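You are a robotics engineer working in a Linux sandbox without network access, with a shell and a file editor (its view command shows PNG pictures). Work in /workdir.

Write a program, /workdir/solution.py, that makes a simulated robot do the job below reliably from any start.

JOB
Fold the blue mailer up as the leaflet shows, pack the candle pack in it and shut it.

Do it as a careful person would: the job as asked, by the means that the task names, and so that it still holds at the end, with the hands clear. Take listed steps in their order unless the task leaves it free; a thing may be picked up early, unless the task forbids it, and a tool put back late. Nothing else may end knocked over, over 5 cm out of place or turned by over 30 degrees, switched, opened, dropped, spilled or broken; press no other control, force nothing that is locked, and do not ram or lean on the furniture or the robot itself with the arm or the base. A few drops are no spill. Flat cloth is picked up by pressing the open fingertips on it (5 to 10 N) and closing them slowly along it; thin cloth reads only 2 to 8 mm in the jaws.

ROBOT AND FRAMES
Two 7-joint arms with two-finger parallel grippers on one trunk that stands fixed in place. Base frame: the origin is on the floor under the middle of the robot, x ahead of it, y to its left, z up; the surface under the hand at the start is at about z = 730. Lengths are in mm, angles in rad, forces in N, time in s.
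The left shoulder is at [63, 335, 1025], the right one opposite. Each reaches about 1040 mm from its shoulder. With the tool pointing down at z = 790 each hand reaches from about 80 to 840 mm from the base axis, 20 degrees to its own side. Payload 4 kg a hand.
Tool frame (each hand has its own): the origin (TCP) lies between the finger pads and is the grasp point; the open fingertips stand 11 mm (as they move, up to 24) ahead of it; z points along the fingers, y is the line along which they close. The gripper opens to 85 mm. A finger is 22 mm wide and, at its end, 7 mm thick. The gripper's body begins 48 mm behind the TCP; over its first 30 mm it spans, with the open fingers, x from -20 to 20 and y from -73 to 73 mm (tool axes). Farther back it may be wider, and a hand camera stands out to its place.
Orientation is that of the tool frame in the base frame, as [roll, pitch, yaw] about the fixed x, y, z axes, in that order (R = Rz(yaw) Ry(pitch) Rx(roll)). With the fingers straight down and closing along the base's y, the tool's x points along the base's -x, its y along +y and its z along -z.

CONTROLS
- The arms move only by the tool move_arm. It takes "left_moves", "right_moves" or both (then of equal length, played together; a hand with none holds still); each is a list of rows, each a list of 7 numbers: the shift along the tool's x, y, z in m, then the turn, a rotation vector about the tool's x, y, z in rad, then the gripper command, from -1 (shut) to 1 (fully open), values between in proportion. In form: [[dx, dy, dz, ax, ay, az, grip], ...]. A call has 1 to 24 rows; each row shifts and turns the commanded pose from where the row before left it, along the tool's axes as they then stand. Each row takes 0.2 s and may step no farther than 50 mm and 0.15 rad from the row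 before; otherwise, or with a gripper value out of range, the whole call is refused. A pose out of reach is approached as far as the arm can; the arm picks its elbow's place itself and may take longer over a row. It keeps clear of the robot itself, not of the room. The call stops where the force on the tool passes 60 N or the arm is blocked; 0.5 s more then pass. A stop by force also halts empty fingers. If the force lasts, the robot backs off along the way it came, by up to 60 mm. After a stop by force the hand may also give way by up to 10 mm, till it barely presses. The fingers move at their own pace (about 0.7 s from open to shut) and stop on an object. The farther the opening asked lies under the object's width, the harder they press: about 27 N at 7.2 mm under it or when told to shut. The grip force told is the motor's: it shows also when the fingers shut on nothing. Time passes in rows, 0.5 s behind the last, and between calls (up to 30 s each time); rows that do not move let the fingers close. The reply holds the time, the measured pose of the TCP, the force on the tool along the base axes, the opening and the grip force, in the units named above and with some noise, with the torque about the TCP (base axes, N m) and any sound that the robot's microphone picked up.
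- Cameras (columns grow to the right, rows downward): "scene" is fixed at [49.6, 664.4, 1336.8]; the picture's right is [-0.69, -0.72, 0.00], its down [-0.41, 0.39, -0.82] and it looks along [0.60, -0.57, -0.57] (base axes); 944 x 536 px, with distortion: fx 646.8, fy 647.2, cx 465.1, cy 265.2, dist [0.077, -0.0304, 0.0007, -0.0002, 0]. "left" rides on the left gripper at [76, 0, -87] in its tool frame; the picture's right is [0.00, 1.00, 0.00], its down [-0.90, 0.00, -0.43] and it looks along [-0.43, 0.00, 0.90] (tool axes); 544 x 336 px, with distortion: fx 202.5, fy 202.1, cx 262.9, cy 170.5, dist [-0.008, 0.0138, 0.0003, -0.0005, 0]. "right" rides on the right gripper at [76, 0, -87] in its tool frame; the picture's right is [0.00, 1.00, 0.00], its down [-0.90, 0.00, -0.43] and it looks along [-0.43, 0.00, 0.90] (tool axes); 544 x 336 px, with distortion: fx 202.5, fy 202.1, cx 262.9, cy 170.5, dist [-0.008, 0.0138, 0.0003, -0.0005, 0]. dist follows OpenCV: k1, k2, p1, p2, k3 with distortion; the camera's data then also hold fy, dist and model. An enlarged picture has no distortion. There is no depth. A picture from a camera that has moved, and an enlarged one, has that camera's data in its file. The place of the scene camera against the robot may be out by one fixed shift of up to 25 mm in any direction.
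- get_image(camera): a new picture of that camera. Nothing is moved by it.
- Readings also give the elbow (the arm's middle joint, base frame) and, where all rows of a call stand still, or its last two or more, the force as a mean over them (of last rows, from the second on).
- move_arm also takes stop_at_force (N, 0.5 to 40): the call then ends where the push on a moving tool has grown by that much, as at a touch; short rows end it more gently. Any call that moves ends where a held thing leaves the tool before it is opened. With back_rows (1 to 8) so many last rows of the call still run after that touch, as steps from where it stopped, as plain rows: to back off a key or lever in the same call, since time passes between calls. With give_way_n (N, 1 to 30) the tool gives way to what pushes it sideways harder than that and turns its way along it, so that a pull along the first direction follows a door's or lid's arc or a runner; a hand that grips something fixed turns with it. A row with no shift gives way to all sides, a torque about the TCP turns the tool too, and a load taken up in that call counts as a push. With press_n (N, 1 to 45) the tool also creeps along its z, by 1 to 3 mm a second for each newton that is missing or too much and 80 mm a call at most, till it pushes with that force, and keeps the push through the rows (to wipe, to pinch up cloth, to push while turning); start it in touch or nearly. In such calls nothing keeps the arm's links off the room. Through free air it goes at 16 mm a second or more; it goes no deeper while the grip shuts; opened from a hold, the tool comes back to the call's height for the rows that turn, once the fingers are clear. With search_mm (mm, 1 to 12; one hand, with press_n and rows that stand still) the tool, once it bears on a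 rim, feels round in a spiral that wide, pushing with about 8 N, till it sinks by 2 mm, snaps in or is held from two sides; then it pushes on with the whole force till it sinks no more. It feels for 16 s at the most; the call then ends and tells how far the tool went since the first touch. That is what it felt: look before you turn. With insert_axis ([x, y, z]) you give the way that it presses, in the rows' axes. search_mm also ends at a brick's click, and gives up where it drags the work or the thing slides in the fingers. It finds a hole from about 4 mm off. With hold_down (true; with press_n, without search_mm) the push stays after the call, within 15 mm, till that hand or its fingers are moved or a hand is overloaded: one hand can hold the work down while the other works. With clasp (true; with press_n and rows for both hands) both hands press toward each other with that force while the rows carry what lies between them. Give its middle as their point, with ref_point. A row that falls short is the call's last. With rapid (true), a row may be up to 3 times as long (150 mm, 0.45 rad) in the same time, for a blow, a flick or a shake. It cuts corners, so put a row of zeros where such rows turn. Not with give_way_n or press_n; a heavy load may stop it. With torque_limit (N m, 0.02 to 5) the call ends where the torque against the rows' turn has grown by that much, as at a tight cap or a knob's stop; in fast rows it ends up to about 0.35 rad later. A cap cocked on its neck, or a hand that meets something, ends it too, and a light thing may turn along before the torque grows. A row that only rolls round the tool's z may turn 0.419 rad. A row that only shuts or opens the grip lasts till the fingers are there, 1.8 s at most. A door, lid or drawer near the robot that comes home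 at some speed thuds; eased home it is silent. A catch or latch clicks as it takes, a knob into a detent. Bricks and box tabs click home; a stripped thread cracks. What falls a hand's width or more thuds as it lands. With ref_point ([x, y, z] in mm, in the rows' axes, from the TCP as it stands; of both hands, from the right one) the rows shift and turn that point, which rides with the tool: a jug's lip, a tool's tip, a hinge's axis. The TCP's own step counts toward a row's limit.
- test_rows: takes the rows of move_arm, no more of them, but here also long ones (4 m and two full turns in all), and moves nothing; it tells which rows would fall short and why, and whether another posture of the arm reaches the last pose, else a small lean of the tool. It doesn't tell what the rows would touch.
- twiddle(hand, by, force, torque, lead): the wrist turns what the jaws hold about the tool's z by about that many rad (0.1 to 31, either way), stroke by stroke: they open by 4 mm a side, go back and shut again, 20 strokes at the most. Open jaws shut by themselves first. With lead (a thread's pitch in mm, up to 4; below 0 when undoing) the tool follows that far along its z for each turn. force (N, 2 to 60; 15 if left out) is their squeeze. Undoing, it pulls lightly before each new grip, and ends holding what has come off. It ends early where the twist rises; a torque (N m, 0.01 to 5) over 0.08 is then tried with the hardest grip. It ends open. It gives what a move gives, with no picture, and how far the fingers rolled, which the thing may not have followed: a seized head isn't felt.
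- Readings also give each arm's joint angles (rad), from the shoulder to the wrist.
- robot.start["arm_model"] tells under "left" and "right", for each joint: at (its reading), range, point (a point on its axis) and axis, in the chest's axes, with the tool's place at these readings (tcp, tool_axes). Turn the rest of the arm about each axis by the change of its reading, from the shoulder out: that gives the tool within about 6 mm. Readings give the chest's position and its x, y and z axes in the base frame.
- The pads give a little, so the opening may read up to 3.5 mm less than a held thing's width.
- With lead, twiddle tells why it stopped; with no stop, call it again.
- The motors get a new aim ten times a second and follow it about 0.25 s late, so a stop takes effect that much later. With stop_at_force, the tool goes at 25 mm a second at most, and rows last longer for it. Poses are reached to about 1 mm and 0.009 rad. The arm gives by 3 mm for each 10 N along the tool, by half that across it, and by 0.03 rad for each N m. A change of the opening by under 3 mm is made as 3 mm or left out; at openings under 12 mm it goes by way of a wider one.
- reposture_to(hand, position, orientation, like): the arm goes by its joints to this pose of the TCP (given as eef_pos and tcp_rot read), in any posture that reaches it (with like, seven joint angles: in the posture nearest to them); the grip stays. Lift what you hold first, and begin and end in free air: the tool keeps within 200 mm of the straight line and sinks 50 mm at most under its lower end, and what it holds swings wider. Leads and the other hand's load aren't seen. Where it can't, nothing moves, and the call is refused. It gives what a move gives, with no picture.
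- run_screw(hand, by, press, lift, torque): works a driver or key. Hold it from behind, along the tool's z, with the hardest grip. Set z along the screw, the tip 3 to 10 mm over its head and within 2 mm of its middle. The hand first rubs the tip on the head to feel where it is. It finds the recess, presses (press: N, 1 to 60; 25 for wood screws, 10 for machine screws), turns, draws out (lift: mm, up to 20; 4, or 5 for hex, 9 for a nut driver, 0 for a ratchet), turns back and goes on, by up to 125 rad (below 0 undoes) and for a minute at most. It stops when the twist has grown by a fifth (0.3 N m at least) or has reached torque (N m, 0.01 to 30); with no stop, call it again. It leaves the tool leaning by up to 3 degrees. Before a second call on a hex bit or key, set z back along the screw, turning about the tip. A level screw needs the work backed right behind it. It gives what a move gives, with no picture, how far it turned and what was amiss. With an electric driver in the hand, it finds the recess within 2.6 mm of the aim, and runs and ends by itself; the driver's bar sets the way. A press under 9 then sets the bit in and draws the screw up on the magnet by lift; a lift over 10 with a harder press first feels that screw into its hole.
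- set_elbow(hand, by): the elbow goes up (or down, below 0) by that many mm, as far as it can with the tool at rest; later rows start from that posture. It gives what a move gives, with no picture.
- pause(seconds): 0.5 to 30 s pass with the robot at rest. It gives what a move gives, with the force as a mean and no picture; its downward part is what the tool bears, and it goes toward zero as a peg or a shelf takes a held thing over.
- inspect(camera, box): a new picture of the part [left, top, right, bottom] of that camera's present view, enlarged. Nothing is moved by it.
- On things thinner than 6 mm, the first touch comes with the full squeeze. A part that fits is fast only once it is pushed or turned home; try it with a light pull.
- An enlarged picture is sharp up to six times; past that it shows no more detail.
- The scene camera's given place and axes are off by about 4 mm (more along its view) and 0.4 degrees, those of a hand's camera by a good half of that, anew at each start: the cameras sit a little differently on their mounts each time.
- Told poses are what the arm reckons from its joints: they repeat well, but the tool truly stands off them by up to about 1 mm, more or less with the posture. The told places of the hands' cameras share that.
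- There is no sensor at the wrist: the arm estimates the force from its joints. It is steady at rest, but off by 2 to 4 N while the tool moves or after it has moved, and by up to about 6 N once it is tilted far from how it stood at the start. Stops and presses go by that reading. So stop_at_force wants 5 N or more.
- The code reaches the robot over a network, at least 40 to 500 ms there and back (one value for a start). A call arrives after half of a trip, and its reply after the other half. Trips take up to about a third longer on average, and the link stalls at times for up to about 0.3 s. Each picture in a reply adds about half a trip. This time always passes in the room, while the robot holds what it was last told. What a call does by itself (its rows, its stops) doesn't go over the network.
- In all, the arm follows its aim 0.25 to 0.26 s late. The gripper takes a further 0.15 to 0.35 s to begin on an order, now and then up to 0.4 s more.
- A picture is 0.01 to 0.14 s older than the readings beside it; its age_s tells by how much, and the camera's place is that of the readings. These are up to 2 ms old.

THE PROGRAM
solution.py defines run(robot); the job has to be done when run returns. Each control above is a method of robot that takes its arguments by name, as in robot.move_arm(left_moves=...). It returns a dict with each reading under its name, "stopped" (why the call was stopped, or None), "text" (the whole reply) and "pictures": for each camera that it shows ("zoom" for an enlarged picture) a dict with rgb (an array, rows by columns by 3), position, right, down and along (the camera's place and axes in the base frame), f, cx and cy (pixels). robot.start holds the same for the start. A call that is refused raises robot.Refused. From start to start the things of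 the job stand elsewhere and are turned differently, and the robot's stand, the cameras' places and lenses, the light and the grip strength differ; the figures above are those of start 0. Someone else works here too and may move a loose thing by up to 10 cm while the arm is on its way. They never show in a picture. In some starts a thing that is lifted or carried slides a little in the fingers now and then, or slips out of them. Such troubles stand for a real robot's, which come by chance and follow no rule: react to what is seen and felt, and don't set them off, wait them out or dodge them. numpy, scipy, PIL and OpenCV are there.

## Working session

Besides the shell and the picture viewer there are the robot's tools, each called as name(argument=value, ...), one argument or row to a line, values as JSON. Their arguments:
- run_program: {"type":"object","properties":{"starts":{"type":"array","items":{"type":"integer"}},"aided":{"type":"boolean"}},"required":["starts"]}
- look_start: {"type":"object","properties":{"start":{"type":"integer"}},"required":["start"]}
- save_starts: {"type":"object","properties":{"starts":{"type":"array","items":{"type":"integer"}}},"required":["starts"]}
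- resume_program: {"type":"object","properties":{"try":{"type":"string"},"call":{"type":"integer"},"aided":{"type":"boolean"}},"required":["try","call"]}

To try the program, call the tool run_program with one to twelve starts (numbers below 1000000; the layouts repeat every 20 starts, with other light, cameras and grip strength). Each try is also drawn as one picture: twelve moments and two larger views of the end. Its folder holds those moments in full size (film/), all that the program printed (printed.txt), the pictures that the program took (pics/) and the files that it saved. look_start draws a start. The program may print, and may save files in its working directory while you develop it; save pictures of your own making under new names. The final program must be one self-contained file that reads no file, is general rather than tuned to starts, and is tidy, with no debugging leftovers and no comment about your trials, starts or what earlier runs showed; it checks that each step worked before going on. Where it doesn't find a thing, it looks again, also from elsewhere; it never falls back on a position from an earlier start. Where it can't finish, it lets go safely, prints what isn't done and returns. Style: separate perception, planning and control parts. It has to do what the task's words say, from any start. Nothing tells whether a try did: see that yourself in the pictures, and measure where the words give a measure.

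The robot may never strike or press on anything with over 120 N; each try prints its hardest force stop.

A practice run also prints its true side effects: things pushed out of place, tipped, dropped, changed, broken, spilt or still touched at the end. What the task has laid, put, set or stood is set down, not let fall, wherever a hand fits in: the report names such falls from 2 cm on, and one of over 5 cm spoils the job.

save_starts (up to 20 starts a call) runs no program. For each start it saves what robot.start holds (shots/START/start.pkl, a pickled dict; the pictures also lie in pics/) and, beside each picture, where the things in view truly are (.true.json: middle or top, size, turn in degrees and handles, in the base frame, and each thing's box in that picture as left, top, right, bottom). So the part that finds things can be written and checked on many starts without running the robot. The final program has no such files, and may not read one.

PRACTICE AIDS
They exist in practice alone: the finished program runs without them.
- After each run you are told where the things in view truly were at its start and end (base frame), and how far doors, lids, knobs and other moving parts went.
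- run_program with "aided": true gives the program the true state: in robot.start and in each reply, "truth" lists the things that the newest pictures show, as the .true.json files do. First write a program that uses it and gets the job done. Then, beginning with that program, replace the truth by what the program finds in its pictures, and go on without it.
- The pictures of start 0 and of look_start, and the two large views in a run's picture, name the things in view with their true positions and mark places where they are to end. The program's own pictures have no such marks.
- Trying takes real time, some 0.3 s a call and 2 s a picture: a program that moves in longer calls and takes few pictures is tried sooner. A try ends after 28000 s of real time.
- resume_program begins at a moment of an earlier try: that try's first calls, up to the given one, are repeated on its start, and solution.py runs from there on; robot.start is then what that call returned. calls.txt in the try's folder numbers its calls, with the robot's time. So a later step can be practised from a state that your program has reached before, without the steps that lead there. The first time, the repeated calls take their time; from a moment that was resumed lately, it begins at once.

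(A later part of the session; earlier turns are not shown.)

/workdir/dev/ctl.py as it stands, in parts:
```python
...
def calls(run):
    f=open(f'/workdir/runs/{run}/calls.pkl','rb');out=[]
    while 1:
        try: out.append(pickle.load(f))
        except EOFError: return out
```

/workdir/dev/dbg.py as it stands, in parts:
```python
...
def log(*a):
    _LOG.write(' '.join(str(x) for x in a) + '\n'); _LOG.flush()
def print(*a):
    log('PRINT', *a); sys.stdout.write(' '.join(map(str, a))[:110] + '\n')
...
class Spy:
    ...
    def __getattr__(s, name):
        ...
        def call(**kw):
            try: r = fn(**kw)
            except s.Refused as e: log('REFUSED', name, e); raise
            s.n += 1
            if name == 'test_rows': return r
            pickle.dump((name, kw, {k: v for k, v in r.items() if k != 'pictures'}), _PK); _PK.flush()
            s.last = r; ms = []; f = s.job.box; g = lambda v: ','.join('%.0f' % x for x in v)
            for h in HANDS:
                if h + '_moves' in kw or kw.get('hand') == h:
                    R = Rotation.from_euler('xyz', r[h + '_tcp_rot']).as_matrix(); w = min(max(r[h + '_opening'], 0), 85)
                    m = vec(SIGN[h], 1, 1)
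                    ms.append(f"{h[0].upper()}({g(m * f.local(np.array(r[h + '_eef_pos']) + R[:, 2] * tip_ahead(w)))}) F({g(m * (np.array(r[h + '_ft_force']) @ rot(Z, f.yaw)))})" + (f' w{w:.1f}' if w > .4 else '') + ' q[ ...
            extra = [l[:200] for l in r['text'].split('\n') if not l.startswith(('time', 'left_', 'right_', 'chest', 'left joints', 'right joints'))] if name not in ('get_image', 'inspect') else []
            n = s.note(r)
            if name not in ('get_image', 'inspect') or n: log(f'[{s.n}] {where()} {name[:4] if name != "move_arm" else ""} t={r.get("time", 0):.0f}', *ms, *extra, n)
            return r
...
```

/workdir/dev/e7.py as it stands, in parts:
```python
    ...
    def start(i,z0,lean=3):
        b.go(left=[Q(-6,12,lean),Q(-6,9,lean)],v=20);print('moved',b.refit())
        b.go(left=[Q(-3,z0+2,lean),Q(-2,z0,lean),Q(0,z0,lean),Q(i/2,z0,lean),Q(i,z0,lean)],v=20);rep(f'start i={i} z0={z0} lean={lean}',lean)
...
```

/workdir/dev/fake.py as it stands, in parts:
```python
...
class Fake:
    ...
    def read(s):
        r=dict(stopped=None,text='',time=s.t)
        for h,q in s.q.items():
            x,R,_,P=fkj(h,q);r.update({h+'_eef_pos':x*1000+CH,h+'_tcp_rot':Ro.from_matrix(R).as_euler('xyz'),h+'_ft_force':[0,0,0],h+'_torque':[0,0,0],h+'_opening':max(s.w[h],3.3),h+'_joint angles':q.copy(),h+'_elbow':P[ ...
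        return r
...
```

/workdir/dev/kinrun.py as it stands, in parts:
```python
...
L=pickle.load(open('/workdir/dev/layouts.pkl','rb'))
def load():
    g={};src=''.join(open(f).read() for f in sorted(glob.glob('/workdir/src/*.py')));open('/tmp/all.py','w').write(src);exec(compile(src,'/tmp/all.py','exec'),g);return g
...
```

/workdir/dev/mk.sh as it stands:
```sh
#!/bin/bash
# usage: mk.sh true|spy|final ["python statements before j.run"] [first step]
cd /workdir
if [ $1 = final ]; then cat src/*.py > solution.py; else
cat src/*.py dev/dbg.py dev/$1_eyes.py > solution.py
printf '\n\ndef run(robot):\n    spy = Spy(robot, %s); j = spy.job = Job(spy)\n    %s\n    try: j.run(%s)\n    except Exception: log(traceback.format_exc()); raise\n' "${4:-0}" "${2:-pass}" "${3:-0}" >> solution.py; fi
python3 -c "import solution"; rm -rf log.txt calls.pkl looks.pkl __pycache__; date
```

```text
truly, at the end (base frame, mm): blue mailer middle [345.0, 44.0, 731.0], turned -81.0 degrees; candle pack middle [591.0, -238.0, 748.0], turned -79.0 degrees; blue mailer inside top [349.0, 45.0, 733.0], turned -81.0 degrees; link bar middle [462.0, 363.0, 748.0], turned -90.0 degrees; blue mailer right inner wall middle [374.0, -138.0, 731.0], turned to 0.0 degrees (shut 90.0, open 0.0); blue mailer right wall top middle [369.0, -108.0, 731.0], turned to 0.0 degrees (shut 90.0, open 0.0); cooker leg middle [410.0, -365.0, 798.0], turned -90.0 degrees; cooker leg middle [455.0, -365.0, 798.0], turned -90.0 degrees; blue mailer left back ear middle [409.0, 173.0, 731.0], turned to 0.0 degrees (shut 90.0, open 0.0); link bar middle [462.0, 403.0, 748.0], turned -90.0 degrees; slat clip middle [432.0, 453.0, 781.0], turned -90.0 degrees; blue mailer right outer wall middle [364.0, -78.0,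 731.0], turned to -0.0 degrees (shut 90.0, open 0.0); blue mailer left inner wall middle [317.0, 227.0, 731.0], turned to 0.0 degrees (shut 90.0, open 0.0); cooker leg middle [500.0, -365.0, 798.0], turned -90.0 degrees; blue mailer right back ear middle [445.0, -59.0, 731.0], turned to 0.0 degrees (shut 90.0, open 0.0); slat clip middle [372.0, 453.0, 781.0], turned -90.0 degrees
truly, parts that move: blue mailer left outer wall turns from 90 (shut) to 0 (open) degrees: -0 at the start, -0 to -0 on the way, -0 at the end; blue mailer left wall top turns from 90 (shut) to 0 (open) degrees: 0 at the start, 0 to 0 on the way, 0 at the end; blue mailer left back ear turns from 90 (shut) to 0 (open) degrees: 0 at the start, 0 to 0 on the way, 0 at the end; blue mailer left inner wall turns from 90 (shut) to 0 (open) degrees: 0 at the start, 0 to 0 on the way, 0 at the end; blue mailer left front ear turns from 90 (shut) to 0 (open) degrees: -0 at the start, -0 to -0 on the way, -0 at the end; blue mailer back wall turns from 90 (shut) to 0 (open) degrees: -0 at the start, -0 to -0 on the way, -0 at the end; blue mailer front wall turns from 90 (shut) to 0 (open) degrees: 0 at the start, 0 to 0 on the way, 0 at the end; blue mailer left lid wing turns from 90 (shut) to 0 (open) degrees: 0 at the start, 0 to 0 on the way, 0 at the end
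Traceback (most recent call last):
  File "solution.py", line 1021, in run
    try: j.run(0)
         ~~~~~^^^
  File "solution.py", line 530, in run
    step()
    ~~~~^^
  File "solution.py", line 636, in survey
    blank = self.eyes.blank()
  File "solution.py", line 1005, in blank
    s.r.note_look('blank', s.pictures()); return s.r.true_frame()
    ~~~~~~~~~~~~~^^^^^^^^^^^^^^^^^^^^^^^
  File "solution.py", line 994, in note_look
    pickle.dump(dict(kind=kind, at=where(), pics=pics, box=tuple(s.true_frame()) if aided else None, folds=s.true_folds(), pack=s.fresh.get('candle pack'), openings=[s.last[h + '_opening'] for h in HANDS], **k), _LK); _LK.flush()
                                                                                                                                                                      ~~~~~~^^^^^^^^^^^^^^^^
KeyError: 'left_opening'

start 218: the program crashed; ended at 23 s after 7 calls; force stops 0; side effects: none; picture: runs/042_start218/film.png
truly, at the start (base frame, mm): blue mailer middle [355.0, 127.0, 731.0], turned -79.0 degrees; candle pack middle [512.0, -118.0, 748.0], turned -110.0 degrees; blue mailer inside top [359.0, 128.0, 733.0], turned -79.0 degrees; cooker leg middle [545.0, -265.0, 798.0], turned -90.0 degrees; cooker leg middle [500.0, -265.0, 798.0], turned -90.0 degrees; cooker leg middle [455.0, -265.0, 798.0], turned -90.0 degrees; cooker leg middle [410.0, -265.0, 798.0], turned -90.0 degrees; blue mailer right inner wall middle [392.0, -54.0, 731.0], turned to 0.0 degrees (shut 90.0, open 0.0); blue mailer right back ear middle [459.0, 28.0, 731.0], turned to 0.0 degrees (shut 90.0, open 0.0); blue mailer left lid wing middle [498.0, 262.0, 731.0], turned to 0.0 degrees (shut 90.0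, open 0.0); blue mailer right wall top middle [386.0, -25.0, 731.0], turned to 0.0 degrees (shut 90.0, open 0.0); blue mailer left back ear middle [413.0, 258.0, 731.0], turned to 0.0 degrees (shut 90.0, open 0.0); blue mailer right lid wing middle [540.0, 58.0, 731.0], turned to 0.0 degrees (shut 90.0, open 0.0); blue mailer right outer wall middle [379.0, 6.0, 731.0], turned to -0.0 degrees (shut 90.0, open 0.0); blue mailer lid middle [518.0, 160.0, 731.0], turned to -0.0 degrees (shut 90.0, open 0.0); blue mailer back wall middle [437.0, 143.0, 731.0], turned to -0.0 degrees (shut 90.0, open 0.0)
truly, at the end (base frame, mm): blue mailer middle [355.0, 127.0, 731.0], turned -79.0 degrees; candle pack middle [512.0, -118.0, 748.0], turned -110.0 degrees; blue mailer inside top [359.0, 128.0, 733.0], turned -79.0 degrees; cooker leg middle [410.0, -265.0, 798.0], turned -90.0 degrees; cooker leg middle [455.0, -265.0, 798.0], turned -90.0 degrees; cooker leg middle [500.0, -265.0, 798.0], turned -90.0 degrees; cooker leg middle [545.0, -265.0, 798.0], turned -90.0 degrees; blue mailer left back ear middle [413.0, 258.0, 731.0], turned to 0.0 degrees (shut 90.0, open 0.0); blue mailer left lid wing middle [498.0, 262.0, 731.0], turned to 0.0 degrees (shut 90.0, open 0.0); blue mailer left outer wall middle [330.0, 248.0, 731.0], turned to -0.0 degrees (shut 90.0, open 0.0); blue mailer left wall top middle [324.0, 278.0, 731.0], turned to 0.0 degrees (shut 90.0, open 0.0); blue mailer left inner wall middle [318.0, 308.0, 731.0], turned to 0.0 degrees (shut 90.0, open 0.0); blue mailer right inner wall middle [392.0, -54.0, 731.0], turned to 0.0 degrees (shut 90.0, open 0.0); blue mailer back wall middle [437.0, 143.0, 731.0], turned to -0.0 degrees (shut 90.0, open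 0.0); blue mailer lid middle [518.0, 160.0, 731.0], turned to -0.0 degrees (shut 90.0, open 0.0); blue mailer right wall top middle [386.0, -25.0, 731.0], turned to 0.0 degrees (shut 90.0, open 0.0)
truly, parts that move: blue mailer right inner wall turns from 90 (shut) to 0 (open) degrees: 0 at the start, 0 to 0 on the way, 0 at the end; blue mailer right back ear turns from 90 (shut) to 0 (open) degrees: 0 at the start, 0 to 0 on the way, 0 at the end; blue mailer left lid wing turns from 90 (shut) to 0 (open) degrees: 0 at the start, 0 to 0 on the way, 0 at the end; blue mailer right wall top turns from 90 (shut) to 0 (open) degrees: 0 at the start, 0 to 0 on the way, 0 at the end; blue mailer left back ear turns from 90 (shut) to 0 (open) degrees: 0 at the start, 0 to 0 on the way, 0 at the end; blue mailer right lid wing turns from 90 (shut) to 0 (open) degrees: 0 at the start, 0 to 0 on the way, 0 at the end; blue mailer right outer wall turns from 90 (shut) to 0 (open) degrees: -0 at the start, -0 to -0 on the way, -0 at the end; blue mailer lid turns from 90 (shut) to 0 (open) degrees: -0 at the start, -0 to -0 on the way, -0 at the end
Traceback (most recent call last):
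  File "solution.py", line 1021, in run
    try: j.run(0)
         ~~~~~^^^
  File "solution.py", line 530, in run
    step()
    ~~~~^^
  File "solution.py", line 636, in survey
    blank = self.eyes.blank()
  File "solution.py", line 1005, in blank
    s.r.note_look('blank', s.pictures()); return s.r.true_frame()
    ~~~~~~~~~~~~~^^^^^^^^^^^^^^^^^^^^^^^
  File "solution.py", line 994, in note_look
    pickle.dump(dict(kind=kind, at=where(), pics=pics, box=tuple(s.true_frame()) if aided else None, folds=s.true_folds(), pack=s.fresh.get('candle pack'), openings=[s.last[h + '_opening'] for h in HANDS], **k), _LK); _LK.flush()
                                                                                                                                                                      ~~~~~~^^^^^^^^^^^^^^^^
KeyError: 'left_opening'

start 219: the program crashed; ended at 20 s after 7 calls; force stops 0; side effects: none; picture: runs/042_start219/film.png
truly, at the start (base frame, mm): blue mailer middle [505.0, 204.0, 731.0], turned 8.0 degrees; candle pack middle [581.0, -13.0, 748.0], turned 10.0 degrees; blue mailer inside top [505.0, 208.0, 733.0], turned 8.0 degrees; cooker leg middle [510.0, -215.0, 798.0], turned -90.0 degrees; cooker leg middle [555.0, -215.0, 798.0], turned -90.0 degrees; cooker leg middle [600.0, -215.0, 798.0], turned -90.0 degrees; blue mailer left front ear middle [401.0, 106.0, 731.0], turned to -0.0 degrees (shut 90.0, open 0.0); cooker leg middle [645.0, -215.0, 798.0], turned -90.0 degrees; blue mailer front wall middle [517.0, 121.0, 731.0], turned to 0.0 degrees (shut 90.0, open 0.0); wick knob middle [427.0, -255.0, 739.0], turned 90.0 degrees; blue mailer left inner wall middle [323.0, 178.0, 731.0], turned to -0.0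 degrees (shut 90.0, open 0.0); blue mailer left wall top middle [353.0, 182.0, 731.0], turned to -0.0 degrees (shut 90.0, open 0.0); blue mailer left outer wall middle [383.0, 187.0, 731.0], turned to -0.0 degrees (shut 90.0, open 0.0); blue mailer left back ear middle [378.0, 269.0, 731.0], turned to 0.0 degrees (shut 90.0, open 0.0); filler cap middle [427.0, -320.0, 741.0], turned 90.0 degrees; blue mailer right front ear middle [633.0, 138.0, 731.0], turned to -0.0 degrees (shut 90.0, open 0.0)
truly, at the end (base frame, mm): blue mailer middle [505.0, 204.0, 731.0], turned 8.0 degrees; candle pack middle [581.0, -13.0, 748.0], turned 10.0 degrees; blue mailer inside top [505.0, 208.0, 733.0], turned 8.0 degrees; cooker leg middle [510.0, -215.0, 798.0], turned -90.0 degrees; cooker leg middle [555.0, -215.0, 798.0], turned -90.0 degrees; blue mailer left back ear middle [378.0, 269.0, 731.0], turned to 0.0 degrees (shut 90.0, open 0.0); wick knob middle [427.0, -255.0, 739.0], turned 90.0 degrees; cooker leg middle [600.0, -215.0, 798.0], turned -90.0 degrees; blue mailer back wall middle [494.0, 287.0, 731.0], turned to -0.0 degrees (shut 90.0, open 0.0); blue mailer left lid wing middle [378.0, 355.0, 731.0], turned to 0.0 degrees (shut 90.0, open 0.0); blue mailer left outer wall middle [383.0, 187.0, 731.0], turned to -0.0 degrees (shut 90.0, open 0.0); blue mailer left wall top middle [353.0, 182.0, 731.0], turned to -0.0 degrees (shut 90.0, open 0.0); blue mailer lid middle [482.0, 369.0, 731.0], turned to -0.0 degrees (shut 90.0, open 0.0); filler cap middle [427.0, -320.0, 741.0], turned 90.0 degrees; blue mailer left inner wall middle [323.0, 178.0, 731.0], turned to -0.0 degrees (shut 90.0, open 0.0); cooker leg middle [645.0, -215.0, 798.0], turned -90.0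 degrees
truly, parts that move: blue mailer left front ear turns from 90 (shut) to 0 (open) degrees: -0 at the start, -0 to -0 on the way, -0 at the end; blue mailer front wall turns from 90 (shut) to 0 (open) degrees: 0 at the start, 0 to 0 on the way, 0 at the end; blue mailer left inner wall turns from 90 (shut) to 0 (open) degrees: -0 at the start, -0 to -0 on the way, -0 at the end; blue mailer left wall top turns from 90 (shut) to 0 (open) degrees: -0 at the start, -0 to -0 on the way, -0 at the end; blue mailer left outer wall turns from 90 (shut) to 0 (open) degrees: -0 at the start, -0 to -0 on the way, -0 at the end; blue mailer left back ear turns from 90 (shut) to 0 (open) degrees: 0 at the start, 0 to 0 on the way, 0 at the end; blue mailer right front ear turns from 90 (shut) to 0 (open) degrees: -0 at the start, -0 to -0 on the way, -0 at the end; blue mailer back wall turns from 90 (shut) to 0 (open) degrees: -0 at the start, -0 to -0 on the way, -0 at the end
Traceback (most recent call last):
  File "solution.py", line 1021, in run
    try: j.run(0)
         ~~~~~^^^
  File "solution.py", line 530, in run
    step()
    ~~~~^^
  File "solution.py", line 636, in survey
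    blank = self.eyes.blank()
  File "solution.py", line 1005, in blank
    s.r.note_look('blank', s.pictures()); return s.r.true_frame()
    ~~~~~~~~~~~~~^^^^^^^^^^^^^^^^^^^^^^^
  File "solution.py", line 994, in note_look
    pickle.dump(dict(kind=kind, at=where(), pics=pics, box=tuple(s.true_frame()) if aided else None, folds=s.true_folds(), pack=s.fresh.get('candle pack'), openings=[s.last[h + '_opening'] for h in HANDS], **k), _LK); _LK.flush()
                                                                                                                                                                      ~~~~~~^^^^^^^^^^^^^^^^
KeyError: 'left_opening'
```

```bash
cd /workdir && python3 - <<'E'
s=open('dev/dbg.py').read()
s=s.replace("s.last = r; ms = []","s.last = {**s.last, **r}; ms = []")
open('dev/dbg.py','w').write(s)
E
cat > dev/smoke.py <<'E'
"""runs solution.py (a dev build) on the kinematic fake, to catch slips of the pen"""
import sys,os,runpy; sys.path.insert(0,'/workdir/dev')
from kinrun import *
os.chdir('/tmp'); n=4
real=[r for name,kw,r in calls('041_start4')+calls('042_start200') if name=='get_image']
f=Fake(n);f.leg=L[n][2];st=pickle.load(open('/workdir/shots/4/start.pkl','rb'))
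truth=[t for r in real for t in r['truth']]
Fake.get_image=lambda s,camera:dict({k:v for k,v in real[-1].items()},truth=truth,pictures={camera:st['pictures'][camera]})
g=runpy.run_path('/workdir/solution.py');G=g['run'].__globals__
G['Job'].require=staticmethod(lambda *a:None);G['Arms'].bear=lambda *a:None
g['run'](f);print(open('/tmp/log.txt').read()[-600:])
E
dev/mk.sh true; python3 dev/smoke.py; python3 - <<'E'
import sys; sys.path.insert(0,'/workdir/dev')
from ctl import *
for n,kw,r in calls('042_start200'): print(n,[k for k in r][:12],r['text'][:150] if n!='move_arm' else '')
E
cat runs/042_start200/log.txt
```

```text
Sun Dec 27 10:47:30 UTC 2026
The mailer is folded, packed and shut.
0,1|-16,0) bm=(94,51,1|-11,0) cp=(206,114,18|148,0) cp=(93,33,21|-16,0) cp=(96,46,21|-11,0) fw=0 fw=91 lfe=0 lfe=90 lid=-5 lid=91 liw=0 liw=88 llw=0 llw=89 low=0 low=90 lwt=0 lwt=92 riw=0 riw=92 rlw=0 rlw=89 rwt=0 rwt=88
[312] shut_lid:883 get_ t=0 -> bm=(-44,-56,1|-23,0) bm=(93,40,1|-16,0) bm=(94,51,1|-11,0) cp=(206,114,18|148,0) cp=(93,33,21|-16,0) cp=(96,46,21|-11,0) fw=0 fw=91 lfe=0 lfe=90 lid=-5 lid=91 liw=0 liw=88 llw=0 llw=89 low=0 low=90 lwt=0 lwt=92 riw=0 riw=92 rlw=0 rlw=89 rwt=0 rwt=88
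   look shut_lid:883 [475.8  92.3 -79.3] [0. 0.] 0.0
PRINT The mailer is folded, packed and shut.

reposture_to ['stopped', 'text', 'time', 'left_eef_pos', 'left_tcp_rot', 'left_ft_force', 'left_torque', 'left_opening', 'left_gripper_force', 'left_joint angles', 'left_elbow', 'right_eef_pos'] time: 7.6
left_eef_pos: [420.1, 265.4, 979.5]
left_tcp_rot: [3.142, -0.522, -1.573]
left_ft_force: [-0.5, 0.1, -0.7]
left_torque: [0.14, -0.18, -0.05]
set_elbow ['stopped', 'text', 'time', 'left_eef_pos', 'left_tcp_rot', 'left_ft_force', 'left_torque', 'left_opening', 'left_gripper_force', 'left_joint angles', 'left_elbow', 'right_eef_pos'] time: 8.7
left_eef_pos: [420.0, 265.6, 979.5]
left_tcp_rot: [-3.142, -0.523, -1.572]
left_ft_force: [0.7, -0.2, 0.1]
left_torque: [0.17, -0.03, -0.02]
reposture_to ['stopped', 'text', 'time', 'left_eef_pos', 'left_tcp_rot', 'left_ft_force', 'left_torque', 'left_opening', 'left_gripper_force', 'left_joint angles', 'left_elbow', 'right_eef_pos'] time: 15.7
left_eef_pos: [420.0, 265.6, 979.6]
left_tcp_rot: [-3.142, -0.523, -1.572]
left_ft_force: [0.6, 0.4, 0.7]
left_torque: [0.15, -0.05, -0.01]
move_arm ['stopped', 'text', 'time', 'left_eef_pos', 'left_tcp_rot', 'left_ft_force', 'left_torque', 'left_opening', 'left_gripper_force', 'left_joint angles', 'left_elbow', 'right_eef_pos'] 
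get_image ['stopped', 'text', 'taken', 'truth'] taken
get_image ['stopped', 'text', 'taken', 'truth'] taken
get_image ['stopped', 'text', 'taken', 'truth'] taken
[1] survey:634 repo t=8 L(210,-30,240) F(0,-0,-1) w85.0 q[-58,71,-112,108,48,79,33,1165] 
[2] survey:634 set_ t=9 L(210,-30,240) F(-0,1,0) w85.0 q[-56,76,-117,108,52,84,28,1134] 
[3] survey:634 repo t=16 R(210,-30,240) F(-2,-1,1) w85.0 q[-46,67,-109,110,51,70,21,1195] 
[4] survey:635  t=17 L(210,-30,240) F(-1,-0,-2) q[-57,75,-118,107,51,85,29,1140] R(209,-30,240) F(-1,-1,1) q[-46,66,-110,109,50,72,21,1201] 
Traceback (most recent call last):
  File "solution.py", line 1021, in run
    try: j.run(0)
         ~~~~~^^^
  File "solution.py", line 530, in run
    step()
    ~~~~^^
  File "solution.py", line 636, in survey
    blank = self.eyes.blank()
  File "solution.py", line 1005, in blank
    s.r.note_look('blank', s.pictures()); return s.r.true_frame()
    ~~~~~~~~~~~~~^^^^^^^^^^^^^^^^^^^^^^^
  File "solution.py", line 994, in note_look
    pickle.dump(dict(kind=kind, at=where(), pics=pics, box=tuple(s.true_frame()) if aided else None, folds=s.true_folds(), pack=s.fresh.get('candle pack'), openings=[s.last[h + '_opening'] for h in HANDS], **k), _LK); _LK.flush()
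                                                                                                                                                                      ~~~~~~^^^^^^^^^^^^^^^^
KeyError: 'left_opening'
```

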